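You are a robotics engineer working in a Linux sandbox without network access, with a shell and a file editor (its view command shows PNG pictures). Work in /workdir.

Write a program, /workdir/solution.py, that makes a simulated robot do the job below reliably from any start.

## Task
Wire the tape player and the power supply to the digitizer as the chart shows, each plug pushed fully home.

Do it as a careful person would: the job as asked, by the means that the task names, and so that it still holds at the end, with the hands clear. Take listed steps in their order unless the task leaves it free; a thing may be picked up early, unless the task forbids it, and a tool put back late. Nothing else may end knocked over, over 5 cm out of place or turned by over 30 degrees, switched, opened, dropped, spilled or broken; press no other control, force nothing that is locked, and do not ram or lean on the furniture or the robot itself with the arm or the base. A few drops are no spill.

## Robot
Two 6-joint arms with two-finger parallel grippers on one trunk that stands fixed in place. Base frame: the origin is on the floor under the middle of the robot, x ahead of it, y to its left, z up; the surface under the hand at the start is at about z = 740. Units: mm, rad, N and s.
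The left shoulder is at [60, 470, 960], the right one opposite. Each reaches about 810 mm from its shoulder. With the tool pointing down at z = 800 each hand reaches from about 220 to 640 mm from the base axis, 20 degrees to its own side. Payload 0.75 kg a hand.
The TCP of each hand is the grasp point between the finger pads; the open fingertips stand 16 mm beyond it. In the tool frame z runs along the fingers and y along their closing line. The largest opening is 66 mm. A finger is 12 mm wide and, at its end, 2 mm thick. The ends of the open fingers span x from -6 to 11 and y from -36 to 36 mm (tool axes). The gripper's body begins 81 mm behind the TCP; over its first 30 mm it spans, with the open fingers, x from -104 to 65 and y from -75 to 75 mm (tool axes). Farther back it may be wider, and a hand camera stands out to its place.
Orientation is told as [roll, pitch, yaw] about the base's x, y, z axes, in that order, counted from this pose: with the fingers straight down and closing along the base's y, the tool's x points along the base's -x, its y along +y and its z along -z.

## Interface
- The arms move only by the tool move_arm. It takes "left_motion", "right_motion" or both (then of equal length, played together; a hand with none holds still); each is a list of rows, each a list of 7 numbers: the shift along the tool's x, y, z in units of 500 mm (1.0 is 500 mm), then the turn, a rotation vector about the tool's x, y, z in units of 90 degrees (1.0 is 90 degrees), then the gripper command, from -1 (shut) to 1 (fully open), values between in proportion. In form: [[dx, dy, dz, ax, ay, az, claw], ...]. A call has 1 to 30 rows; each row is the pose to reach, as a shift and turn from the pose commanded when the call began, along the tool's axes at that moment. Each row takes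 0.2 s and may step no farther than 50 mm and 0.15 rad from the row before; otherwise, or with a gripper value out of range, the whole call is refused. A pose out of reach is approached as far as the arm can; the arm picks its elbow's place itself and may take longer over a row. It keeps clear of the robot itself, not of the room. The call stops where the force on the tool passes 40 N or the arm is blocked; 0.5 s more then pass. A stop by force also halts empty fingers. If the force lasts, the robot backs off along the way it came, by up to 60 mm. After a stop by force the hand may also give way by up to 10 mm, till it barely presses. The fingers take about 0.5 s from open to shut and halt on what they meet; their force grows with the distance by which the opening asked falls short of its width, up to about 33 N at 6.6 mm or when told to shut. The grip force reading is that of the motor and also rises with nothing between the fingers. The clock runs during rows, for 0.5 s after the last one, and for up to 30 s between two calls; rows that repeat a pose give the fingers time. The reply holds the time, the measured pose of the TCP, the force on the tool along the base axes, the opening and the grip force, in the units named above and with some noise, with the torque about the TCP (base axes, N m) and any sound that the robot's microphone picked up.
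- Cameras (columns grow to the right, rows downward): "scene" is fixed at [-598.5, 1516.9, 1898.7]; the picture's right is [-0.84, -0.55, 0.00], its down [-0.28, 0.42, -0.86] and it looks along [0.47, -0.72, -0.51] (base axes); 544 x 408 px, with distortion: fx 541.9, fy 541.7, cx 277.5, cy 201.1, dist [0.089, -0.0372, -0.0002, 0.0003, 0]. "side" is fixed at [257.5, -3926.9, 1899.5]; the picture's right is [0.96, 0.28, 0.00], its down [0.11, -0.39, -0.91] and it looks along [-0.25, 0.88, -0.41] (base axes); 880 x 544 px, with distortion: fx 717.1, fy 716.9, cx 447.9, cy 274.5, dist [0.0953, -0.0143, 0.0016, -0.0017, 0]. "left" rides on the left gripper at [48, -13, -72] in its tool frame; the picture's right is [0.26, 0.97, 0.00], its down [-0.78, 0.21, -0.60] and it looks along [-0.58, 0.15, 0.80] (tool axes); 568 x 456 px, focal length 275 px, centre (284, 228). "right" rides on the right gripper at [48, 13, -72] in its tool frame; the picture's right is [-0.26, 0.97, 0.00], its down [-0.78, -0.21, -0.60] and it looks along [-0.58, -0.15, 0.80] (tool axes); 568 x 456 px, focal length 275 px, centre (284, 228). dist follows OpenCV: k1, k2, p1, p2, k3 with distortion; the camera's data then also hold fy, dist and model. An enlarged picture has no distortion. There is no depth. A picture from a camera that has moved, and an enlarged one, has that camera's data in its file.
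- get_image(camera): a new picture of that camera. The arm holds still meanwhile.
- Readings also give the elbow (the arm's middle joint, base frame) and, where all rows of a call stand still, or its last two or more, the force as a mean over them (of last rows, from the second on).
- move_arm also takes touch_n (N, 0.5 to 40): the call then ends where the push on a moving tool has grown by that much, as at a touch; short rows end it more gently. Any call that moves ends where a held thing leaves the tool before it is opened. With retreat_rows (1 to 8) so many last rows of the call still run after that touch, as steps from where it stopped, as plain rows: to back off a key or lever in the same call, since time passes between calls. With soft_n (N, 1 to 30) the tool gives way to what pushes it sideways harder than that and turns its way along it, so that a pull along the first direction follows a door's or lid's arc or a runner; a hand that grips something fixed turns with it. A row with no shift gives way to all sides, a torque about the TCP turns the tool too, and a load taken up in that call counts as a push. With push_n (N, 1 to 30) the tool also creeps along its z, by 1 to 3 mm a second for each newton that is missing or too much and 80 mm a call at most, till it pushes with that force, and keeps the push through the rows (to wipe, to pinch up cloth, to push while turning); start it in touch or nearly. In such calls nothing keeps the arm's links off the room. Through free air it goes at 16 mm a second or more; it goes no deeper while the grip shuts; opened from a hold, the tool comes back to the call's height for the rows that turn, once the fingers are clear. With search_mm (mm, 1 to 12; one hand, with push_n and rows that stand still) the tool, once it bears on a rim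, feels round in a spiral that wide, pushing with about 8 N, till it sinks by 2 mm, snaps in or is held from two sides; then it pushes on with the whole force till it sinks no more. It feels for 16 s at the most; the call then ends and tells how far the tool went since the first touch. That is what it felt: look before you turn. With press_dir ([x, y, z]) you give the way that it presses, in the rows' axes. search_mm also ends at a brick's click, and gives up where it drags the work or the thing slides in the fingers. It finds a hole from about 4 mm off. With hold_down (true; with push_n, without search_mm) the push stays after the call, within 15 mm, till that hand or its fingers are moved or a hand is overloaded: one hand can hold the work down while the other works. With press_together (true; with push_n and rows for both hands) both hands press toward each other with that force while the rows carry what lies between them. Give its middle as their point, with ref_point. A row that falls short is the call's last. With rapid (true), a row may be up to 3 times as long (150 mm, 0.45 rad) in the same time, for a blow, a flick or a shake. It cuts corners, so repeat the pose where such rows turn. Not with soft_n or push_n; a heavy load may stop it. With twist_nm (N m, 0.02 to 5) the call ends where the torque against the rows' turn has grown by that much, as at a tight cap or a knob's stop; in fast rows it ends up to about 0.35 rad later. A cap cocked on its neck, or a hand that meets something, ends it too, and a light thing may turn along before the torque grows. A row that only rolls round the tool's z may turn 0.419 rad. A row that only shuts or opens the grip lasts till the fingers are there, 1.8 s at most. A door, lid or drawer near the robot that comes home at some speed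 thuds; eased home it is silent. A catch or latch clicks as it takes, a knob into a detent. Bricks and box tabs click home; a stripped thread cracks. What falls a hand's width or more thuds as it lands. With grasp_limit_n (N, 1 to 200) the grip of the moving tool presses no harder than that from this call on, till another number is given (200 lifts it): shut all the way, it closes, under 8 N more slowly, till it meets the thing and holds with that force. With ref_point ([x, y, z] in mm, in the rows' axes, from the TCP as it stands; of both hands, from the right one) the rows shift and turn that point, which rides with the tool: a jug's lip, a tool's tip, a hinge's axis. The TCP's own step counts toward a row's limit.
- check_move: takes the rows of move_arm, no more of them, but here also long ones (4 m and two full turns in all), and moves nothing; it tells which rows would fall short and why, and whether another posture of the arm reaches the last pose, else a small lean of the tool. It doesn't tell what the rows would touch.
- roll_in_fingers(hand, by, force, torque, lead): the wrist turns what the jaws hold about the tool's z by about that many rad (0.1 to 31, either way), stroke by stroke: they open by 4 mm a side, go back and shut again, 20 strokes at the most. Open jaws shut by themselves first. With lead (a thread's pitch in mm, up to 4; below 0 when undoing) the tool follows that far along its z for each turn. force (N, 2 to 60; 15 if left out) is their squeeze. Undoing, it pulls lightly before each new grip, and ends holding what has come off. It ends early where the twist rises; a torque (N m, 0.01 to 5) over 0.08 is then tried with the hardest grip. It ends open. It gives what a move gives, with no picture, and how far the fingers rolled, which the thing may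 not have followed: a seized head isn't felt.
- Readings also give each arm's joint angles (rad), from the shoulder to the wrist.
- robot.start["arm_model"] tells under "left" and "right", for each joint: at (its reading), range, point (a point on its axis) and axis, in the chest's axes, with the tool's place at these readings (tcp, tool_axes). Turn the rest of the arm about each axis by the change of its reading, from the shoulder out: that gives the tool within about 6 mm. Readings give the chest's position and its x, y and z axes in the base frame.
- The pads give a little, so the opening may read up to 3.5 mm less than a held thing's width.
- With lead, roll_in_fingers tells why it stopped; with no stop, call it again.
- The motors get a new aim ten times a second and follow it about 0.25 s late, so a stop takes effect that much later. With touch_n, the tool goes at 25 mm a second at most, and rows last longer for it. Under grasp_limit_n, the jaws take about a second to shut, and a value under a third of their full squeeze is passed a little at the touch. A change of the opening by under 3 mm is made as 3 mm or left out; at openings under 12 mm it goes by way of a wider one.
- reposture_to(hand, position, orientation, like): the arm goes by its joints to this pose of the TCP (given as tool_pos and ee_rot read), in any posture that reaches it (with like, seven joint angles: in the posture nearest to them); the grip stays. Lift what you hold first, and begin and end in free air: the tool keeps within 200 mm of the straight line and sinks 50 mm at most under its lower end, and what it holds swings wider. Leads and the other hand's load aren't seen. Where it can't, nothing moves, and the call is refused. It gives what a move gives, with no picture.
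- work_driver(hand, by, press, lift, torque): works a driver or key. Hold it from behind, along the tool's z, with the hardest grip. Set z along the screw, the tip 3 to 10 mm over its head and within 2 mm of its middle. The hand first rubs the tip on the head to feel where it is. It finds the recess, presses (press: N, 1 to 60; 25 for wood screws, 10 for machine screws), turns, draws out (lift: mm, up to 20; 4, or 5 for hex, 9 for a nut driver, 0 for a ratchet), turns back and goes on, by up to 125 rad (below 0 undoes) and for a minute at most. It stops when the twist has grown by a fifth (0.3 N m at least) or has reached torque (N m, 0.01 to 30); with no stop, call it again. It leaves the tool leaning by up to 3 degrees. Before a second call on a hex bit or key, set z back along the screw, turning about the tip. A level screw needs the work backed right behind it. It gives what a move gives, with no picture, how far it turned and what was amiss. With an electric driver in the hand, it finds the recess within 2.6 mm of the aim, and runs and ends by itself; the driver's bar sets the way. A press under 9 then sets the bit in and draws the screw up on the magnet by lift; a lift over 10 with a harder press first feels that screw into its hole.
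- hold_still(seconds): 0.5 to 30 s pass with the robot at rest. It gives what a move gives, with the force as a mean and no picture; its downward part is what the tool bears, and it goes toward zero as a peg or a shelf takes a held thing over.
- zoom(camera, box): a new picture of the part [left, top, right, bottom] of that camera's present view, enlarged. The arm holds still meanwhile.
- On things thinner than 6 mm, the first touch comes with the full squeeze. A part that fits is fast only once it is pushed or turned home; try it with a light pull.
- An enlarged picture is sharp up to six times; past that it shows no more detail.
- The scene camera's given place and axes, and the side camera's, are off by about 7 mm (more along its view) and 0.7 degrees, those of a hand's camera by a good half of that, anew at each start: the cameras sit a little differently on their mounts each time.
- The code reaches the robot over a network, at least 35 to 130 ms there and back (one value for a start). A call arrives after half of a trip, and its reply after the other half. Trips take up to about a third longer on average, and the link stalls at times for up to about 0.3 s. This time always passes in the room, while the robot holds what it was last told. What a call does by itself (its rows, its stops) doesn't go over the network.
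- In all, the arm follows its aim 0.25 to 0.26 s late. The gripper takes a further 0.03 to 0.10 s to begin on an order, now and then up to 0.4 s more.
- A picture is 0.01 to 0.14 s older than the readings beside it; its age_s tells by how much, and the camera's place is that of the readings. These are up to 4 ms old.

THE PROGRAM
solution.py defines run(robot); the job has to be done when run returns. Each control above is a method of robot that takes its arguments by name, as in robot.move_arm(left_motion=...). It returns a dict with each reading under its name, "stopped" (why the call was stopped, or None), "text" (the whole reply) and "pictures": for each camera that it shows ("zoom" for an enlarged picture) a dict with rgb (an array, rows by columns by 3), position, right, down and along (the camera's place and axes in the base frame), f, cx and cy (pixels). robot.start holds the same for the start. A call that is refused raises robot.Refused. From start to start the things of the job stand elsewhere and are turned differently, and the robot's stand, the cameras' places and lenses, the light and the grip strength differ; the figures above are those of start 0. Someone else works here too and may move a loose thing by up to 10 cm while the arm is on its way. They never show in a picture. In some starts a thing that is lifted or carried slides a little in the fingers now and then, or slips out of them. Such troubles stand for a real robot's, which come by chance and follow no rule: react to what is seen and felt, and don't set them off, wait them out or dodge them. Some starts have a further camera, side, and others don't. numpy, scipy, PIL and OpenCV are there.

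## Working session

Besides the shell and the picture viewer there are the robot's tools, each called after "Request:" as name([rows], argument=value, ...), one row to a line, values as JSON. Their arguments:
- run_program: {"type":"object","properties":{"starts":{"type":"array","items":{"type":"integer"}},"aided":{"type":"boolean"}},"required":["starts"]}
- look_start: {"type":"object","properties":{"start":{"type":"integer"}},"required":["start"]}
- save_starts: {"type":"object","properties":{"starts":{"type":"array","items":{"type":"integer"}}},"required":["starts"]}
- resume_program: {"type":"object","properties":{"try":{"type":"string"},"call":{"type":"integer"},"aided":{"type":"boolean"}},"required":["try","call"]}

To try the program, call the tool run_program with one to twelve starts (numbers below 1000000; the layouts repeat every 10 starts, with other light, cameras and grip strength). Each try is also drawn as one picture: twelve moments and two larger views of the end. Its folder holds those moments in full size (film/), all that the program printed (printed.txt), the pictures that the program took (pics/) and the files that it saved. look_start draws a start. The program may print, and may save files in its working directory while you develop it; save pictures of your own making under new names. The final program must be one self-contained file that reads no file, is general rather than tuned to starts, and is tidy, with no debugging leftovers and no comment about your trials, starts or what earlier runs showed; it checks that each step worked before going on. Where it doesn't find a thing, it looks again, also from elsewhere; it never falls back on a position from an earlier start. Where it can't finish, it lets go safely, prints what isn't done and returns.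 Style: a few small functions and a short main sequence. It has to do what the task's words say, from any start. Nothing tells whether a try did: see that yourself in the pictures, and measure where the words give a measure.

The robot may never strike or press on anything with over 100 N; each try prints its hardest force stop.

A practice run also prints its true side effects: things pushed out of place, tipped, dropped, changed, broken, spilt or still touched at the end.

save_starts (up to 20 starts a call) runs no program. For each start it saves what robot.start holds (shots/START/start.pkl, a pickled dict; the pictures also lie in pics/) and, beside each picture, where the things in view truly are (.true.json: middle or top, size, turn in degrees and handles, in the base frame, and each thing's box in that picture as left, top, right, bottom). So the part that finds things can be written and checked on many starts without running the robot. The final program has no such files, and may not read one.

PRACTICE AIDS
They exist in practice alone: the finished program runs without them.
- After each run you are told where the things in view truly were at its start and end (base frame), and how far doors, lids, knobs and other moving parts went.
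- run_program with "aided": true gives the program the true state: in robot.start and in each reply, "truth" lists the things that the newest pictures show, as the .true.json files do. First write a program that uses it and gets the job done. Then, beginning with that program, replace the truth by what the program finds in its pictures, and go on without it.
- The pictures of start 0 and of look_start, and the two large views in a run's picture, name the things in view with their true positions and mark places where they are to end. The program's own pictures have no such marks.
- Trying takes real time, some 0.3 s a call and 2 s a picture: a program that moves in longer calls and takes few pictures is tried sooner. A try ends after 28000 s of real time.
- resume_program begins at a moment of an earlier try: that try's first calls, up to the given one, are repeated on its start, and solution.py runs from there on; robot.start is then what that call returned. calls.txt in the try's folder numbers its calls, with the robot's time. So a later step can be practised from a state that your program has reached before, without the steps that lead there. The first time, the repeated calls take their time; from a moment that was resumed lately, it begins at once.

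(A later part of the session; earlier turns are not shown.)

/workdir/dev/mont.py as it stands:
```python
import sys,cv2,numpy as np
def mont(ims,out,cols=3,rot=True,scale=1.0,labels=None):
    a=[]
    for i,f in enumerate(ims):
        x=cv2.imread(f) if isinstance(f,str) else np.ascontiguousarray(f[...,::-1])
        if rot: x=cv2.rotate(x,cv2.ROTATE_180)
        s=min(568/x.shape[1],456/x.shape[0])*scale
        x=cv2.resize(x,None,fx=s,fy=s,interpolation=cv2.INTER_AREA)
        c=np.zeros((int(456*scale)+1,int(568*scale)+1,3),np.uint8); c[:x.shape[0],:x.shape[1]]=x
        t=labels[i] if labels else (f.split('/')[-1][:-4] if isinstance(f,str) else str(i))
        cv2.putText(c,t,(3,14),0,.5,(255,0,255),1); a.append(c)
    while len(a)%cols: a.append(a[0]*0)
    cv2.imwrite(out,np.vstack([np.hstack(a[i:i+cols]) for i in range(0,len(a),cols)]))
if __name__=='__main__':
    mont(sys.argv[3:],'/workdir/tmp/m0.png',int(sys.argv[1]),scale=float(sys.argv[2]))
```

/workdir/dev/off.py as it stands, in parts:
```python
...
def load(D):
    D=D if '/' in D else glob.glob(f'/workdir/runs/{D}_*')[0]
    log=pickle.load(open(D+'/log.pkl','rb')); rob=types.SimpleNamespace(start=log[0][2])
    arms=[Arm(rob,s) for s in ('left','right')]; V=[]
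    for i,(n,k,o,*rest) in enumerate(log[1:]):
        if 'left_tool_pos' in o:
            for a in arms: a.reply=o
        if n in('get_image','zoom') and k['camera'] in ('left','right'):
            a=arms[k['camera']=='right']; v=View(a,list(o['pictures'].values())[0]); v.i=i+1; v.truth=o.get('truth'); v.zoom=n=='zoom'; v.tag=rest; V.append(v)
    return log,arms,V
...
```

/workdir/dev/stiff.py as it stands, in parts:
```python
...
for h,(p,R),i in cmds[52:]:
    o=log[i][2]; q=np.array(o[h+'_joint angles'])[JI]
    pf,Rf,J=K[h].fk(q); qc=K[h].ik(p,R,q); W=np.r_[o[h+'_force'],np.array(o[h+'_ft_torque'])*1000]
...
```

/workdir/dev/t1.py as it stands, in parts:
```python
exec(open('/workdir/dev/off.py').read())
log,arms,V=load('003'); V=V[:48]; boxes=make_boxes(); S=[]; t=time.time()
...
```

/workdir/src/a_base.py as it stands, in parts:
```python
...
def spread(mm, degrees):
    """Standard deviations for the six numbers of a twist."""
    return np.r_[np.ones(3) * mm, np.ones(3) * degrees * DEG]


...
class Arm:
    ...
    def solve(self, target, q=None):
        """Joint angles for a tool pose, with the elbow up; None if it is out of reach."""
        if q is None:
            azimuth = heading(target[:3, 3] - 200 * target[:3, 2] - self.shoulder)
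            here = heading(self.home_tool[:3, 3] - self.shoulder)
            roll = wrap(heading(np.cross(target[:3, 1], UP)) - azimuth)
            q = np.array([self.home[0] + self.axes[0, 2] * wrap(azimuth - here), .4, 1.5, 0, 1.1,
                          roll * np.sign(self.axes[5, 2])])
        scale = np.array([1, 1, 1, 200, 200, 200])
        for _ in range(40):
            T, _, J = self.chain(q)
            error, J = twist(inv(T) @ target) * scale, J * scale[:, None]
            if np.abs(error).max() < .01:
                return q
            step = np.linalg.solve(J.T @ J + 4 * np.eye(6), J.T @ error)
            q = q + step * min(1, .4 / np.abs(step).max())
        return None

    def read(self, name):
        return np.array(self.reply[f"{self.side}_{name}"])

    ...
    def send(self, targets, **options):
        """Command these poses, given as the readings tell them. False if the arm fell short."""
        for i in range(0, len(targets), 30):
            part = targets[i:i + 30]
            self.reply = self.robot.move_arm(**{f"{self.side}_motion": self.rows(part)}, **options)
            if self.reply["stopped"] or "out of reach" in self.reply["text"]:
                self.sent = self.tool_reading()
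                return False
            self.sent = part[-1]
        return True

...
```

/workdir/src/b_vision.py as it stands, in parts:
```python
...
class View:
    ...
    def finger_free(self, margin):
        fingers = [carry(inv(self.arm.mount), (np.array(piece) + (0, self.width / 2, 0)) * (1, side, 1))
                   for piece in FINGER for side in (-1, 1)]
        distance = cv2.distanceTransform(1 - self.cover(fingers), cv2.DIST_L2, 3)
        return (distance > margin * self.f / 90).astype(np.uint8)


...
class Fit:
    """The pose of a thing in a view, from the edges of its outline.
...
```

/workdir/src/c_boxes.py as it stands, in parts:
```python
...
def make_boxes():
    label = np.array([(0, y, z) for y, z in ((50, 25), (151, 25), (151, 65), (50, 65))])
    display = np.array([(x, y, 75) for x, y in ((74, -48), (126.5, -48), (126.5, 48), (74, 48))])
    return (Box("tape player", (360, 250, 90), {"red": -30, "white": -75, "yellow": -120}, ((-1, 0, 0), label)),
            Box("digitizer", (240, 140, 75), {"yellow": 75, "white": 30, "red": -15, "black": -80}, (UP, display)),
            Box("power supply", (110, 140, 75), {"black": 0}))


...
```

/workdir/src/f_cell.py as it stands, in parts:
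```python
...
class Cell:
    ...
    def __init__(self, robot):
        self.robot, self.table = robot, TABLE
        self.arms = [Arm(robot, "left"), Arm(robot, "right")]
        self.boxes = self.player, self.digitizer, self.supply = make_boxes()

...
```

View /workdir/start0/pics/000_scene.png

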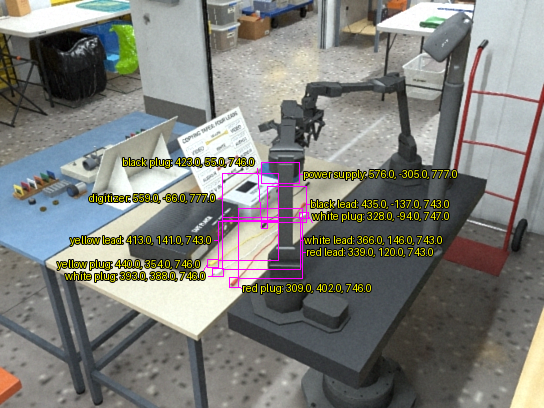

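```bash
cd /workdir && cat > tmp/a1.py <<'E'
exec(open('/workdir/dev/off.py').read())
for s in range(10):
    log=pickle.load(open(f'/workdir/runs/008_start{s}/log.pkl','rb'))
    for i,e in enumerate(log[1:]):
        o=e[2]
        if e[0]=='move_arm' and (o['stopped'] or 'out of reach' in o['text'] or 'short' in o['text']):
            side=[k for k in e[1] if k.endswith('motion')][0][:-7]
            print(s,i+1,side,o['stopped'],o[side+'_tool_pos'],o[side+'_ee_rot'],o[side+'_force'],o[side+'_joint angles'],o['text'][:200].replace('\n',' '))
E
python3 tmp/a1.py
```

```text
0 19 left None [364.9, 222.9, 908.6] [-0.26, -0.754, -0.285] [4.5, -6.9, -1.7] [0.696, -0.063, 0.0, 2.428, -1.895, 0.03, 2.19] clock: 26.4 left_tool_pos: [364.9, 222.9, 908.6] left_ee_rot: [-0.26, -0.754, -0.285] left_force: [4.5, -6.9, -1.7] left_ft_torque: [0.04, -0.14, 0.17] left_grip_width: 66.1 left_finger_force: 0.1 lef
0 50 right None [385.0, -84.0, 880.4] [-0.292, -0.852, 1.236] [4.9, 6.9, -5.0] [0.878, 0.307, 0.0, 2.094, -3.035, 0.148, 2.801] clock: 64.6 left_tool_pos: [248.2, 401.8, 1068.6] left_ee_rot: [-0.017, -0.007, -0.002] left_force: [1.5, -1.0, -0.6] left_ft_torque: [-0.04, -0.1, 0.01] left_grip_width: 66.1 left_finger_force: 0.0 l
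1 16 left None [363.8, 190.2, 907.2] [-0.218, -0.763, -0.424] [5.6, -6.5, -2.1] [0.749, 0.0, 0.0, 2.356, -1.597, 0.01, 1.829] clock: 21.2 left_tool_pos: [363.8, 190.2, 907.2] left_ee_rot: [-0.218, -0.763, -0.424] left_force: [5.6, -6.5, -2.1] left_ft_torque: [0.08, -0.08, 0.18] left_grip_width: 66.0 left_finger_force: 0.1 le
1 22 left None [388.7, 41.3, 898.9] [-0.627, -0.591, -0.063] [6.8, -4.9, -5.5] [0.894, 0.351, 0.0, 1.897, -2.36, -0.089, 3.021] clock: 25.7 left_tool_pos: [388.7, 41.3, 898.9] left_ee_rot: [-0.627, -0.591, -0.063] left_force: [6.8, -4.9, -5.5] left_ft_torque: [0.14, 0.02, -0.27] left_grip_width: 66.0 left_finger_force: 0.1 lef
1 25 left None [387.7, 41.7, 897.9] [-0.613, -0.615, -0.079] [7.2, -5.3, -5.9] [0.901, 0.349, 0.0, 1.906, -2.37, -0.068, 3.014] clock: 26.6 left_tool_pos: [387.7, 41.7, 897.9] left_ee_rot: [-0.613, -0.615, -0.079] left_force: [7.2, -5.3, -5.9] left_ft_torque: [0.26, -0.1, -0.43] left_grip_width: 66.0 left_finger_force: 0.0 lef
1 28 left None [387.0, 45.6, 895.7] [-0.618, -0.604, -0.057] [6.0, -5.3, -4.6] [0.899, 0.346, 0.0, 1.92, -2.353, -0.059, 3.012] clock: 27.5 left_tool_pos: [387.0, 45.6, 895.7] left_ee_rot: [-0.618, -0.604, -0.057] left_force: [6.0, -5.3, -4.6] left_ft_torque: [0.29, -0.19, -0.44] left_grip_width: 66.0 left_finger_force: 0.0 le
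1 31 left None [385.5, 55.4, 899.9] [-0.657, -0.557, 0.017] [4.7, -7.2, -5.6] [0.887, 0.314, 0.0, 1.953, -2.271, -0.065, 3.0] clock: 28.5 left_tool_pos: [385.5, 55.4, 899.9] left_ee_rot: [-0.657, -0.557, 0.017] left_force: [4.7, -7.2, -5.6] left_ft_torque: [-0.05, -0.13, 0.15] left_grip_width: 66.0 left_finger_force: 0.1 lef
1 32 right None [405.2, -43.7, 901.5] [0.525, -0.608, -1.232] [-7.4, -17.4, 3.8] [1.15, 0.75, 0.0, 1.141, -0.803, 1.356, 2.438] clock: 32.1 left_tool_pos: [391.2, 62.2, 898.6] left_ee_rot: [-0.629, -0.579, -0.009] left_force: [7.1, 1.0, -5.7] left_ft_torque: [-0.08, -0.19, -0.18] left_grip_width: 64.4 left_finger_force: 0.1 le
1 38 right stopped in row 6 (right hand): the force on the tool passed its limit at 40 N (the readings are from after the stop) (hand on the other arm); the commanded pose is now the measured one [394.8, 70.2, 941.8] [0.503, -0.248, -0.652] [5.2, 14.1, 7.6] [1.11, 0.747, 0.0, 0.916, -0.358, 1.037, 1.812] clock: 36.2 left_tool_pos: [414.7, 86.5, 895.5] left_ee_rot: [-0.585, -0.61, -0.011] left_force: [2.9, 3.1, -3.8] left_ft_torque: [0.28, -0.39, -0.16] left_grip_width: 65.1 left_finger_force: 0.1 left
1 41 right stopped in row 7 (right hand): the arm was blocked (hand on the other arm); the commanded pose is now the measured one [390.7, 60.4, 942.3] [0.6, -0.368, -0.571] [-6.2, -11.4, -1.2] [1.131, 0.63, 0.0, 1.18, -0.532, 0.81, 1.855] clock: 38.2 left_tool_pos: [402.3, 76.4, 890.3] left_ee_rot: [-0.552, -0.623, -0.082] left_force: [-0.5, 1.2, -1.8] left_ft_torque: [0.05, -0.32, -0.09] left_grip_width: 66.0 left_finger_force: 0.1 le
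1 47 right stopped in row 9 (right hand): the force on the tool passed its limit at 40 N (the readings are from after the stop) (hand on the other arm); the commanded pose is now the measured one [368.5, 27.1, 904.6] [-0.293, -0.687, 0.51] [-0.5, 6.6, 3.3] [1.227, 0.686, 0.0, 1.23, -0.794, 1.044, 1.175] clock: 43.5 left_tool_pos: [419.8, 100.2, 883.5] left_ee_rot: [-0.524, -0.621, -0.063] left_force: [1.4, 2.4, -2.2] left_ft_torque: [0.01, -0.21, 0.04] left_grip_width: 65.8 left_finger_force: 0.1 lef
1 56 left None [410.5, 102.5, 881.4] [-0.518, -0.599, -0.075] [5.5, -7.1, -4.6] [0.787, 0.311, 0.0, 2.002, -2.41, -0.084, 2.983] clock: 53.4 left_tool_pos: [410.5, 102.5, 881.4] left_ee_rot: [-0.518, -0.599, -0.075] left_force: [5.5, -7.1, -4.6] left_ft_torque: [-0.01, -0.18, 0.04] left_grip_width: 66.0 left_finger_force: 0.0 l
1 60 left None [404.4, 104.4, 889.0] [-0.52, -0.569, -0.092] [4.3, -5.7, -3.9] [0.78, 0.281, 0.0, 2.005, -2.459, -0.14, 3.03] clock: 57.8 left_tool_pos: [404.4, 104.4, 889.0] left_ee_rot: [-0.52, -0.569, -0.092] left_force: [4.3, -5.7, -3.9] left_ft_torque: [-0.02, -0.19, 0.05] left_grip_width: 66.0 left_finger_force: 0.0 le
1 64 left None [396.6, 113.3, 895.9] [-0.511, -0.534, -0.118] [7.1, -6.0, -4.4] [0.763, 0.239, 0.0, 2.023, -2.491, -0.208, 3.047] clock: 60.7 left_tool_pos: [396.6, 113.3, 895.9] left_ee_rot: [-0.511, -0.534, -0.118] left_force: [7.1, -6.0, -4.4] left_ft_torque: [-0.06, -0.21, 0.0] left_grip_width: 66.0 left_finger_force: 0.2 le
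1 68 left None [392.2, 125.6, 900.4] [-0.508, -0.519, -0.117] [5.4, -5.6, -4.0] [0.745, 0.202, 0.0, 2.054, -2.494, -0.234, 3.047] clock: 63.9 left_tool_pos: [392.2, 125.6, 900.4] left_ee_rot: [-0.508, -0.519, -0.117] left_force: [5.4, -5.6, -4.0] left_ft_torque: [-0.06, -0.14, 0.13] left_grip_width: 66.0 left_finger_force: 0.1 l
1 73 left None [391.5, 126.2, 900.4] [-0.506, -0.519, -0.12] [5.5, -6.2, -1.8] [0.745, 0.199, 0.0, 2.058, -2.498, -0.234, 3.049] clock: 69.3 left_tool_pos: [391.5, 126.2, 900.4] left_ee_rot: [-0.506, -0.519, -0.12] left_force: [5.5, -6.2, -1.8] left_ft_torque: [0.02, -0.08, -0.02] left_grip_width: 66.0 left_finger_force: 0.1 le
1 76 left None [389.8, 127.7, 899.9] [-0.508, -0.515, -0.117] [6.6, -5.8, -2.7] [0.745, 0.195, 0.0, 2.065, -2.492, -0.234, 3.049] clock: 70.2 left_tool_pos: [389.8, 127.7, 899.9] left_ee_rot: [-0.508, -0.515, -0.117] left_force: [6.6, -5.8, -2.7] left_ft_torque: [0.06, 0.09, -0.07] left_grip_width: 66.0 left_finger_force: 0.0 le
1 79 left None [384.1, 135.2, 900.7] [-0.504, -0.51, -0.119] [5.4, -6.4, -3.2] [0.74, 0.169, 0.0, 2.096, -2.482, -0.237, 3.035] clock: 71.1 left_tool_pos: [384.1, 135.2, 900.7] left_ee_rot: [-0.504, -0.51, -0.119] left_force: [5.4, -6.4, -3.2] left_ft_torque: [0.0, -0.16, 0.09] left_grip_width: 66.0 left_finger_force: 0.0 left
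1 82 left None [383.3, 147.3, 901.8] [-0.478, -0.508, -0.134] [6.1, -5.1, -4.5] [0.721, 0.145, 0.0, 2.119, -2.525, -0.255, 3.051] clock: 72.0 left_tool_pos: [383.3, 147.3, 901.8] left_ee_rot: [-0.478, -0.508, -0.134] left_force: [6.1, -5.1, -4.5] left_ft_torque: [-0.02, -0.2, 0.03] left_grip_width: 66.0 left_finger_force: 0.0 le
1 85 left None [383.1, 147.8, 901.6] [-0.481, -0.504, -0.131] [7.8, -5.5, -1.9] [0.719, 0.145, 0.0, 2.119, -2.522, -0.255, 3.049] clock: 72.9 left_tool_pos: [383.1, 147.8, 901.6] left_ee_rot: [-0.481, -0.504, -0.131] left_force: [7.8, -5.5, -1.9] left_ft_torque: [0.09, 0.04, -0.2] left_grip_width: 66.0 left_finger_force: 0.0 lef
1 92 left None [381.1, 152.4, 903.2] [-0.482, -0.494, -0.126] [6.5, -6.0, -3.7] [0.71, 0.131, 0.0, 2.129, -2.52, -0.271, 3.051] clock: 79.4 left_tool_pos: [381.1, 152.4, 903.2] left_ee_rot: [-0.482, -0.494, -0.126] left_force: [6.5, -6.0, -3.7] left_ft_torque: [-0.04, -0.13, 0.11] left_grip_width: 65.6 left_finger_force: 0.0 l
2 22 left None [367.2, 32.4, 896.1] [-0.257, -0.855, -0.566] [4.8, -7.6, -4.7] [0.983, 0.342, 0.0, 1.957, -2.11, 0.075, 2.381] clock: 30.0 left_tool_pos: [367.2, 32.4, 896.1] left_ee_rot: [-0.257, -0.855, -0.566] left_force: [4.8, -7.6, -4.7] left_ft_torque: [-0.05, -0.13, 0.13] left_grip_width: 65.9 left_finger_force: 0.0 le
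2 25 left None [368.9, 34.0, 896.0] [-0.26, -0.851, -0.562] [0.9, -4.7, -2.9] [0.976, 0.342, 0.0, 1.958, -2.14, 0.068, 2.409] clock: 31.0 left_tool_pos: [368.9, 34.0, 896.0] left_ee_rot: [-0.26, -0.851, -0.562] left_force: [0.9, -4.7, -2.9] left_ft_torque: [-0.03, -0.14, 0.1] left_grip_width: 65.9 left_finger_force: 0.0 left
4 22 left None [315.9, 25.5, 896.2] [-0.442, -0.827, -0.488] [6.6, 3.4, -4.7] [1.044, 0.29, 0.0, 2.066, 3.03, 0.126, -2.667] clock: 27.5 left_tool_pos: [315.9, 25.5, 896.2] left_ee_rot: [-0.442, -0.827, -0.488] left_force: [6.6, 3.4, -4.7] left_ft_torque: [0.15, -0.72, -0.7] left_grip_width: 65.9 left_finger_force: 0.1 left
4 25 left None [337.3, 25.8, 906.1] [-0.485, -0.766, -0.367] [-2.0, 5.6, 1.3] [1.011, 0.291, 0.0, 1.995, 2.941, 0.023, -2.494] clock: 28.7 left_tool_pos: [337.3, 25.8, 906.1] left_ee_rot: [-0.485, -0.766, -0.367] left_force: [-2.0, 5.6, 1.3] left_ft_torque: [-0.19, -0.06, -0.01] left_grip_width: 65.9 left_finger_force: 0.0 le
4 28 left None [337.7, 24.7, 907.5] [-0.484, -0.765, -0.367] [-2.7, 6.3, -0.5] [1.012, 0.291, 0.0, 1.988, 2.936, 0.016, -2.487] clock: 29.7 left_tool_pos: [337.7, 24.7, 907.5] left_ee_rot: [-0.484, -0.765, -0.367] left_force: [-2.7, 6.3, -0.5] left_ft_torque: [-0.22, -0.07, -0.02] left_grip_width: 65.9 left_finger_force: 0.2 l
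4 31 left None [277.9, 271.6, 1008.2] [-0.099, -0.269, -0.168] [1.7, -3.2, -4.4] [0.789, -0.374, 0.0, 2.15, 3.06, -1.089, -2.506] clock: 32.3 left_tool_pos: [277.9, 271.6, 1008.2] left_ee_rot: [-0.099, -0.269, -0.168] left_force: [1.7, -3.2, -4.4] left_ft_torque: [-0.14, -0.15, 0.0] left_grip_width: 65.9 left_finger_force: 0.1 l
4 56 left None [268.4, 302.8, 1024.4] [-0.053, -0.211, -0.129] [-0.1, -1.5, -5.1] [0.733, -0.431, 0.0, 2.129, 3.063, -1.243, -2.525] clock: 64.5 left_tool_pos: [268.4, 302.8, 1024.4] left_ee_rot: [-0.053, -0.211, -0.129] left_force: [-0.1, -1.5, -5.1] left_ft_torque: [-0.12, -0.19, 0.01] left_grip_width: 65.9 left_finger_force: 0.0
4 60 left None [258.4, 332.7, 1039.8] [-0.009, -0.157, -0.077] [0.6, -2.1, -5.1] [0.672, -0.48, 0.0, 2.105, 3.061, -1.382, -2.539] clock: 69.5 left_tool_pos: [258.4, 332.7, 1039.8] left_ee_rot: [-0.009, -0.157, -0.077] left_force: [0.6, -2.1, -5.1] left_ft_torque: [-0.12, -0.17, 0.0] left_grip_width: 65.9 left_finger_force: 0.1 l
4 64 left None [253.3, 355.3, 1050.6] [0.025, -0.115, -0.045] [1.1, -1.8, -4.5] [0.607, -0.504, 0.0, 2.082, 3.06, -1.478, -2.574] clock: 72.3 left_tool_pos: [253.3, 355.3, 1050.6] left_ee_rot: [0.025, -0.115, -0.045] left_force: [1.1, -1.8, -4.5] left_ft_torque: [-0.15, -0.16, 0.02] left_grip_width: 65.9 left_finger_force: 0.0 l
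4 68 left None [252.0, 365.4, 1055.7] [0.038, -0.094, -0.028] [-0.1, -1.3, -4.7] [0.572, -0.508, 0.0, 2.068, 3.061, -1.522, -2.595] clock: 75.5 left_tool_pos: [252.0, 365.4, 1055.7] left_ee_rot: [0.038, -0.094, -0.028] left_force: [-0.1, -1.3, -4.7] left_ft_torque: [-0.06, -0.23, -0.01] left_grip_width: 65.9 left_finger_force: 0.0
4 73 left None [402.6, 165.0, 973.7] [0.044, -0.195, -0.592] [-5.4, 7.2, -1.1] [0.761, 0.243, 0.0, 1.557, 3.06, -1.161, -2.943] clock: 82.6 left_tool_pos: [402.6, 165.0, 973.7] left_ee_rot: [0.044, -0.195, -0.592] left_force: [-5.4, 7.2, -1.1] left_ft_torque: [0.13, 0.2, 0.07] left_grip_width: 65.9 left_finger_force: 0.1 left_
4 76 left None [368.0, 185.9, 946.6] [0.046, -0.185, -0.668] [7.3, -5.9, 0.5] [0.777, 0.147, 0.0, 1.784, 3.065, -1.035, -2.997] clock: 83.8 left_tool_pos: [368.0, 185.9, 946.6] left_ee_rot: [0.046, -0.185, -0.668] left_force: [7.3, -5.9, 0.5] left_ft_torque: [0.15, 0.12, 0.03] left_grip_width: 65.9 left_finger_force: 0.0 left_
4 79 left None [380.8, 206.5, 946.0] [0.058, -0.19, -0.679] [6.8, -6.0, -0.1] [0.719, 0.129, 0.0, 1.81, 3.065, -1.018, -3.063] clock: 84.8 left_tool_pos: [380.8, 206.5, 946.0] left_ee_rot: [0.058, -0.19, -0.679] left_force: [6.8, -6.0, -0.1] left_ft_torque: [0.11, 0.2, 0.03] left_grip_width: 65.9 left_finger_force: 0.0 left_j
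4 82 left None [381.7, 208.0, 946.0] [0.059, -0.192, -0.677] [3.7, -4.2, -1.3] [0.716, 0.129, 0.0, 1.81, 3.063, -1.016, -3.061] clock: 85.8 left_tool_pos: [381.7, 208.0, 946.0] left_ee_rot: [0.059, -0.192, -0.677] left_force: [3.7, -4.2, -1.3] left_ft_torque: [0.09, 0.1, 0.02] left_grip_width: 65.9 left_finger_force: 0.0 left_
4 85 left None [367.3, 123.3, 932.1] [0.044, -0.065, 0.032] [-6.6, 7.6, -2.0] [0.88, 0.405, 0.0, 1.438, 3.061, -1.293, -2.21] clock: 88.0 left_tool_pos: [367.3, 123.3, 932.1] left_ee_rot: [0.044, -0.065, 0.032] left_force: [-6.6, 7.6, -2.0] left_ft_torque: [-0.19, -0.13, -0.04] left_grip_width: 65.9 left_finger_force: 0.1 le
4 92 left None [316.0, 239.4, 985.6] [0.061, -0.051, 0.026] [5.5, -6.4, -0.3] [0.78, -0.012, 0.0, 1.84, 3.06, -1.325, -2.314] clock: 95.1 left_tool_pos: [316.0, 239.4, 985.6] left_ee_rot: [0.061, -0.051, 0.026] left_force: [5.5, -6.4, -0.3] left_ft_torque: [-0.15, -0.11, 0.07] left_grip_width: 65.9 left_finger_force: 0.0 lef
5 22 left None [485.7, 91.8, 905.4] [-0.609, -0.471, -0.012] [-6.6, 6.1, 1.1] [0.641, 0.443, 0.0, 1.667, -2.457, -0.398, 3.067] clock: 30.6 left_tool_pos: [485.7, 91.8, 905.4] left_ee_rot: [-0.609, -0.471, -0.012] left_force: [-6.6, 6.1, 1.1] left_ft_torque: [0.03, 0.21, -0.05] left_grip_width: 66.1 left_finger_force: 0.0 left
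5 25 left None [476.6, 72.8, 905.3] [-0.644, -0.505, 0.028] [2.8, -0.8, 1.7] [0.693, 0.447, 0.0, 1.688, -2.426, -0.305, 3.077] clock: 31.6 left_tool_pos: [476.6, 72.8, 905.3] left_ee_rot: [-0.644, -0.505, 0.028] left_force: [2.8, -0.8, 1.7] left_ft_torque: [0.05, 0.17, -0.14] left_grip_width: 66.1 left_finger_force: 0.0 left_
5 28 left None [478.8, 77.4, 902.0] [-0.646, -0.489, 0.037] [-5.1, 2.6, 1.7] [0.681, 0.45, 0.0, 1.688, -2.41, -0.316, 3.07] clock: 32.5 left_tool_pos: [478.8, 77.4, 902.0] left_ee_rot: [-0.646, -0.489, 0.037] left_force: [-5.1, 2.6, 1.7] left_ft_torque: [0.02, -0.17, 0.08] left_grip_width: 66.1 left_finger_force: 0.0 left_
5 31 left None [474.6, 85.3, 891.4] [-0.628, -0.464, 0.033] [4.1, -3.4, -2.8] [0.674, 0.45, 0.0, 1.714, -2.398, -0.319, 3.06] clock: 33.5 left_tool_pos: [474.6, 85.3, 891.4] left_ee_rot: [-0.628, -0.464, 0.033] left_force: [4.1, -3.4, -2.8] left_ft_torque: [-0.04, -0.13, 0.11] left_grip_width: 66.1 left_finger_force: 0.2 lef
5 56 left None [469.6, 94.0, 888.6] [-0.609, -0.452, 0.026] [6.0, -5.2, -4.1] [0.667, 0.433, 0.0, 1.745, -2.419, -0.326, 3.072] clock: 62.3 left_tool_pos: [469.6, 94.0, 888.6] left_ee_rot: [-0.609, -0.452, 0.026] left_force: [6.0, -5.2, -4.1] left_ft_torque: [-0.07, -0.14, 0.16] left_grip_width: 66.1 left_finger_force: 0.0 lef
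5 60 left None [465.0, 101.3, 892.4] [-0.604, -0.449, 0.021] [7.0, -5.8, -5.2] [0.66, 0.407, 0.0, 1.773, -2.421, -0.335, 3.068] clock: 67.5 left_tool_pos: [465.0, 101.3, 892.4] left_ee_rot: [-0.604, -0.449, 0.021] left_force: [7.0, -5.8, -5.2] left_ft_torque: [-0.11, -0.16, 0.16] left_grip_width: 66.1 left_finger_force: 0.2 le
5 64 left None [459.1, 111.7, 896.5] [-0.594, -0.443, 0.009] [7.8, -6.0, -4.2] [0.648, 0.37, 0.0, 1.81, -2.424, -0.351, 3.054] clock: 70.3 left_tool_pos: [459.1, 111.7, 896.5] left_ee_rot: [-0.594, -0.443, 0.009] left_force: [7.8, -6.0, -4.2] left_ft_torque: [-0.07, -0.16, 0.15] left_grip_width: 66.1 left_finger_force: 0.0 le
5 68 left None [453.7, 120.0, 899.8] [-0.581, -0.442, 0.002] [8.2, -5.7, -4.5] [0.641, 0.34, 0.0, 1.841, -2.44, -0.358, 3.061] clock: 73.2 left_tool_pos: [453.7, 120.0, 899.8] left_ee_rot: [-0.581, -0.442, 0.002] left_force: [8.2, -5.7, -4.5] left_ft_torque: [-0.09, -0.17, 0.14] left_grip_width: 66.1 left_finger_force: 0.0 le
5 73 left None [453.3, 124.5, 902.1] [-0.559, -0.428, -0.044] [-2.8, 0.5, -3.0] [0.627, 0.337, 0.0, 1.826, -2.471, -0.412, 3.054] clock: 79.1 left_tool_pos: [453.3, 124.5, 902.1] left_ee_rot: [-0.559, -0.428, -0.044] left_force: [-2.8, 0.5, -3.0] left_ft_torque: [-0.09, -0.11, 0.16] left_grip_width: 66.1 left_finger_force: 0.0 l
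5 76 left None [419.4, 231.4, 941.7] [-0.014, -0.22, -0.806] [8.6, -6.5, -1.8] [0.555, 0.173, 0.0, 1.768, -3.061, -0.993, 2.85] clock: 81.7 left_tool_pos: [419.4, 231.4, 941.7] left_ee_rot: [-0.014, -0.22, -0.806] left_force: [8.6, -6.5, -1.8] left_ft_torque: [-0.15, -0.14, 0.07] left_grip_width: 66.1 left_finger_force: 0.0 le
5 85 left None [597.8, 273.6, 903.3] [-0.018, -0.292, -0.52] [13.3, -4.8, -1.6] [0.325, 0.634, 0.0, 1.178, -3.058, -1.049, 2.911] clock: 87.4 left_tool_pos: [597.8, 273.6, 903.3] left_ee_rot: [-0.018, -0.292, -0.52] left_force: [13.3, -4.8, -1.6] left_ft_torque: [-0.05, -0.21, 0.03] left_grip_width: 66.1 left_finger_force: 0.1 l
5 92 left None [533.8, 295.1, 935.6] [-0.045, -0.246, -0.424] [11.1, -3.5, -1.0] [0.326, 0.391, 0.0, 1.468, -3.061, -1.044, 3.005] clock: 94.0 left_tool_pos: [533.8, 295.1, 935.6] left_ee_rot: [-0.045, -0.246, -0.424] left_force: [11.1, -3.5, -1.0] left_ft_torque: [0.04, 0.08, 0.0] left_grip_width: 65.7 left_finger_force: 0.1 lef
7 22 left None [408.2, 35.9, 893.5] [-0.611, -0.578, 0.053] [5.5, -8.7, -2.5] [0.908, 0.405, 0.0, 1.819, -0.339, 0.112, 1.094] clock: 26.1 left_tool_pos: [408.2, 35.9, 893.5] left_ee_rot: [-0.611, -0.578, 0.053] left_force: [5.5, -8.7, -2.5] left_ft_torque: [0.16, 0.08, 0.09] left_grip_width: 66.1 left_finger_force: 0.1 left_
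7 50 right None [434.9, -156.1, 883.9] [-0.337, -0.639, 1.255] [8.1, 6.3, -2.6] [0.688, 0.26, 0.0, 2.037, 0.168, 0.138, -0.614] clock: 58.5 left_tool_pos: [246.6, 404.0, 1070.8] left_ee_rot: [-0.035, -0.011, 0.0] left_force: [2.0, -1.2, -0.3] left_ft_torque: [-0.06, -0.03, 0.01] left_grip_width: 66.1 left_finger_force: 0.0 lef
7 53 right None [422.6, -165.0, 892.9] [-0.398, -0.667, 1.283] [7.7, 5.9, -2.7] [0.705, 0.197, 0.0, 2.126, -0.23, 0.059, -0.213] clock: 59.6 left_tool_pos: [246.6, 404.0, 1070.9] left_ee_rot: [-0.035, -0.012, 0.0] left_force: [1.5, -1.6, 0.8] left_ft_torque: [-0.05, -0.02, 0.0] left_grip_width: 66.1 left_finger_force: 0.1 left_
8 31 left None [277.5, 247.6, 1021.9] [-0.155, -0.232, 0.031] [4.9, -6.0, 1.1] [0.845, -0.321, 0.0, 2.056, 3.06, -1.138, -2.26] clock: 40.4 left_tool_pos: [277.5, 247.6, 1021.9] left_ee_rot: [-0.155, -0.232, 0.031] left_force: [4.9, -6.0, 1.1] left_ft_torque: [-0.13, -0.18, 0.01] left_grip_width: 66.0 left_finger_force: 0.0 le
8 56 left None [272.8, 265.3, 1027.6] [-0.129, -0.213, 0.029] [5.4, -5.4, 1.5] [0.815, -0.358, 0.0, 2.065, 3.065, -1.199, -2.293] clock: 74.6 left_tool_pos: [272.8, 265.3, 1027.6] left_ee_rot: [-0.129, -0.213, 0.029] left_force: [5.4, -5.4, 1.5] left_ft_torque: [-0.19, -0.08, -0.02] left_grip_width: 66.0 left_finger_force: 0.1 l
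8 60 left None [266.2, 284.2, 1033.7] [-0.096, -0.195, 0.028] [6.4, -4.3, 2.1] [0.787, -0.398, 0.0, 2.072, 3.063, -1.265, -2.32] clock: 79.5 left_tool_pos: [266.2, 284.2, 1033.7] left_ee_rot: [-0.096, -0.195, 0.028] left_force: [6.4, -4.3, 2.1] left_ft_torque: [-0.12, -0.11, -0.05] left_grip_width: 66.0 left_finger_force: 0.1 l
8 64 left None [260.9, 302.6, 1039.1] [-0.059, -0.171, 0.03] [3.5, -3.2, -1.5] [0.754, -0.429, 0.0, 2.073, 3.061, -1.333, -2.351] clock: 82.3 left_tool_pos: [260.9, 302.6, 1039.1] left_ee_rot: [-0.059, -0.171, 0.03] left_force: [3.5, -3.2, -1.5] left_ft_torque: [-0.17, -0.12, 0.01] left_grip_width: 66.0 left_finger_force: 0.1 le
8 68 left None [254.7, 321.2, 1047.4] [-0.036, -0.155, 0.026] [4.0, -3.9, 1.1] [0.716, -0.471, 0.0, 2.073, 3.063, -1.4, -2.396] clock: 85.5 left_tool_pos: [254.7, 321.2, 1047.4] left_ee_rot: [-0.036, -0.155, 0.026] left_force: [4.0, -3.9, 1.1] left_ft_torque: [-0.09, -0.17, -0.01] left_grip_width: 66.0 left_finger_force: 0.1 l
8 73 left None [402.6, 149.8, 967.9] [-0.018, -0.33, -0.519] [-6.7, 6.8, -1.7] [0.78, 0.199, 0.0, 1.658, 3.06, -0.963, -2.848] clock: 92.3 left_tool_pos: [402.6, 149.8, 967.9] left_ee_rot: [-0.018, -0.33, -0.519] left_force: [-6.7, 6.8, -1.7] left_ft_torque: [0.09, 0.19, 0.05] left_grip_width: 66.0 left_finger_force: 0.0 left
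8 76 left None [407.1, 140.0, 962.9] [0.011, -0.311, -0.597] [-6.7, 8.4, -2.7] [0.789, 0.248, 0.0, 1.604, 3.06, -0.99, -2.913] clock: 93.6 left_tool_pos: [407.1, 140.0, 962.9] left_ee_rot: [0.011, -0.311, -0.597] left_force: [-6.7, 8.4, -2.7] left_ft_torque: [-0.12, -0.08, 0.04] left_grip_width: 66.0 left_finger_force: 0.1 le
8 79 left None [429.7, 152.2, 960.5] [0.037, -0.304, -0.633] [-7.4, 6.3, -3.1] [0.738, 0.279, 0.0, 1.564, 3.061, -1.002, -3.0] clock: 94.6 left_tool_pos: [429.7, 152.2, 960.5] left_ee_rot: [0.037, -0.304, -0.633] left_force: [-7.4, 6.3, -3.1] left_ft_torque: [-0.05, -0.14, -0.03] left_grip_width: 66.0 left_finger_force: 0.1 l
8 82 left None [586.8, 147.8, 931.1] [0.005, -0.379, -0.395] [-12.5, 9.0, -1.2] [0.571, 0.738, 0.0, 0.918, 3.063, -1.115, -2.943] clock: 96.4 left_tool_pos: [586.8, 147.8, 931.1] left_ee_rot: [0.005, -0.379, -0.395] left_force: [-12.5, 9.0, -1.2] left_ft_torque: [0.07, 0.15, -0.01] left_grip_width: 66.0 left_finger_force: 0.1 le
9 50 right None [418.0, -154.5, 882.1] [-0.342, -0.634, 1.242] [5.1, 6.2, -3.5] [0.731, 0.234, 0.0, 2.086, -0.178, 0.115, -0.229] clock: 64.2 left_tool_pos: [249.6, 400.5, 1068.4] left_ee_rot: [-0.016, 0.0, 0.005] left_force: [1.4, -1.3, -0.8] left_ft_torque: [-0.06, -0.05, 0.02] left_grip_width: 65.9 left_finger_force: 0.2 left
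```

View /workdir/runs/008_start1/film.png

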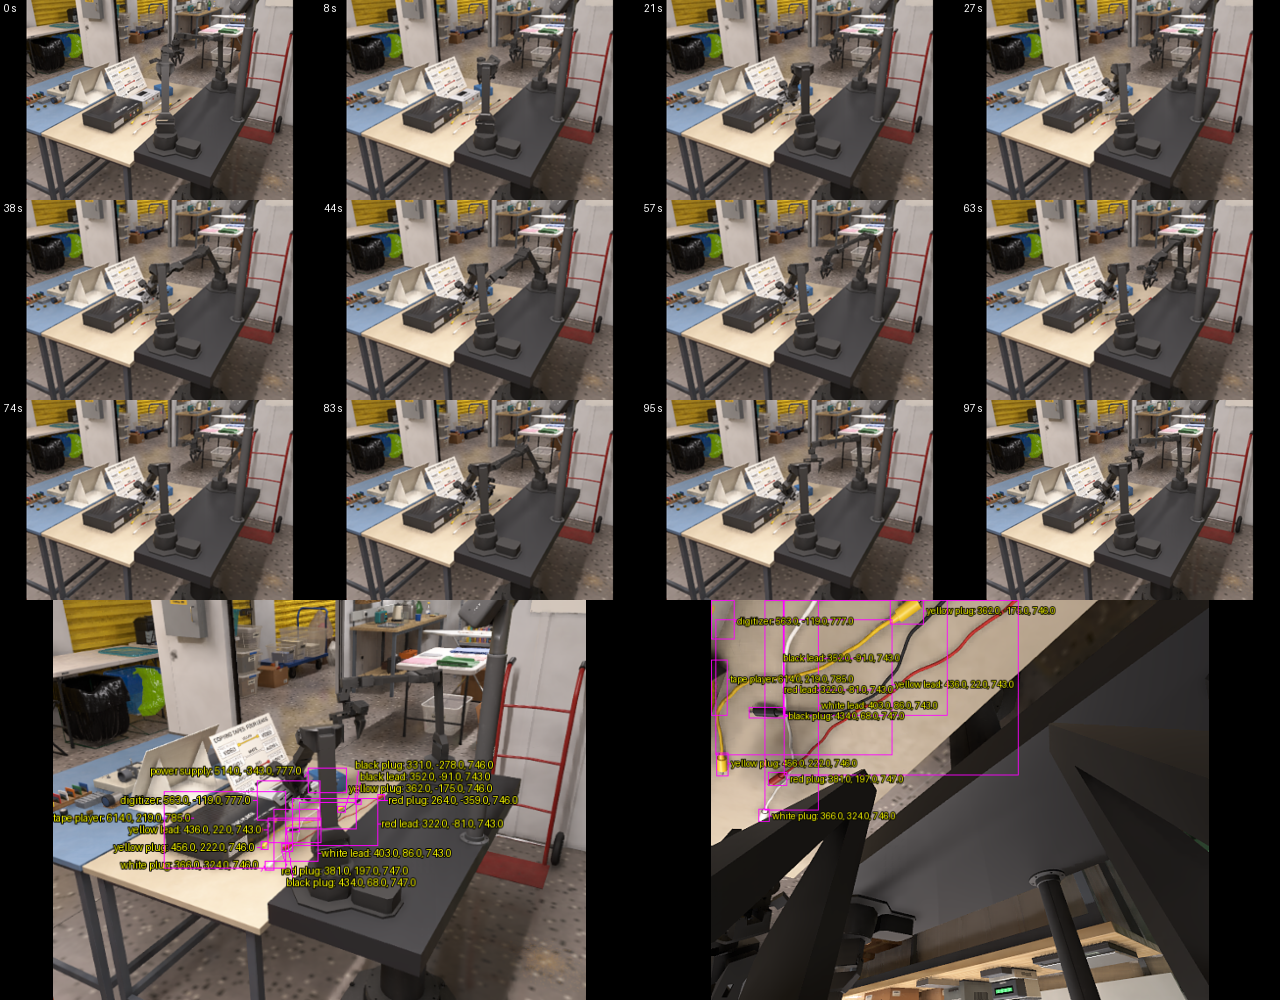

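```bash
cd /workdir && cat > dev/cal1.py <<'E'
# refit all box sightings of run 008 and cache them
exec(open('/workdir/dev/off.py').read())
out={}
for s in range(10):
    log,arms,V=load(f'/workdir/runs/008_start{s}')
    st=log[-1][3]
    for a,(o,m,_) in zip(arms,st['arms']): a.offset,a.mount=o,m
    boxes=make_boxes()
    for b,f in zip(boxes,st['boxes']): b.frame=f
    tr={}
    for v in V:
        for cam,things in (v.truth or {}).items() if isinstance(v.truth,dict) else [('',v.truth or [])]:
            for t in things:
                tr.setdefault(t['name'],t)
    S=[]
    for v in V:
        v.clear=v.finger_free(3)
        for k,b in enumerate(boxes[:2]):
            f=Fit(v,b.outline,b.frame,spread(6,2),v.f/50)
            if f.count>50 and f.quality>.6: S.append(dict(i=v.i,arm=arms.index(v.arm),box=k,q=v.q,rel=f.relative,info=f.info,count=f.count,zoom=v.zoom,f=v.f))
    out[s]=dict(S=S,start={k:v for k,v in log[0][2].items() if k!='pictures'},mount=[a.given_mount for a in arms],state=st,truth=tr)
    print(s,len(S),[(k,t) for k,t in tr.items() if k in('digitizer',)])
pickle.dump(out,open('/workdir/tmp/cal1.pkl','wb'))
E
time python3 dev/cal1.py
```

```text
0 52 [('digitizer', {'name': 'digitizer', 'centre': [559.0, -66.0, 777.0], 'size': [240.0, 140.0, 75.0], 'yaw': -88.0, 'tilt': 0, 'foot_top_z': [740.0, 815.0]})]
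1 65 [('digitizer', {'name': 'digitizer', 'centre': [563.0, -119.0, 777.0], 'size': [240.0, 140.0, 75.0], 'yaw': -94.0, 'tilt': 0, 'foot_top_z': [740.0, 815.0]})]
2 56 [('digitizer', {'name': 'digitizer', 'centre': [477.0, -202.0, 777.0], 'size': [240.0, 140.0, 75.0], 'yaw': -130.0, 'tilt': 0, 'foot_top_z': [740.0, 815.0]})]
3 53 [('digitizer', {'name': 'digitizer', 'centre': [496.0, -163.0, 777.0], 'size': [240.0, 140.0, 75.0], 'yaw': -130.0, 'tilt': 0, 'foot_top_z': [740.0, 815.0]})]
4 49 [('digitizer', {'name': 'digitizer', 'centre': [459.0, -216.0, 777.0], 'size': [240.0, 140.0, 75.0], 'yaw': -131.0, 'tilt': 0, 'foot_top_z': [740.0, 815.0]})]
5 59 [('digitizer', {'name': 'digitizer', 'centre': [502.0, -199.0, 777.0], 'size': [240.0, 140.0, 75.0], 'yaw': -138.0, 'tilt': 0, 'foot_top_z': [740.0, 815.0]})]
6 50 [('digitizer', {'name': 'digitizer', 'centre': [605.0, -76.0, 777.0], 'size': [240.0, 140.0, 75.0], 'yaw': -82.0, 'tilt': 0, 'foot_top_z': [740.0, 815.0]})]
7 54 [('digitizer', {'name': 'digitizer', 'centre': [600.0, -69.0, 777.0], 'size': [240.0, 140.0, 75.0], 'yaw': -88.0, 'tilt': 0, 'foot_top_z': [740.0, 815.0]})]
8 51 [('digitizer', {'name': 'digitizer', 'centre': [492.0, -325.0, 777.0], 'size': [240.0, 140.0, 75.0], 'yaw': -141.0, 'tilt': 0, 'foot_top_z': [740.0, 815.0]})]
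9 52 [('digitizer', {'name': 'digitizer', 'centre': [595.0, -70.0, 777.0], 'size': [240.0, 140.0, 75.0], 'yaw': -90.0, 'tilt': 0, 'foot_top_z': [740.0, 815.0]})]
real	0m15.215s
user	0m15.598s
sys	0m0.471s
```

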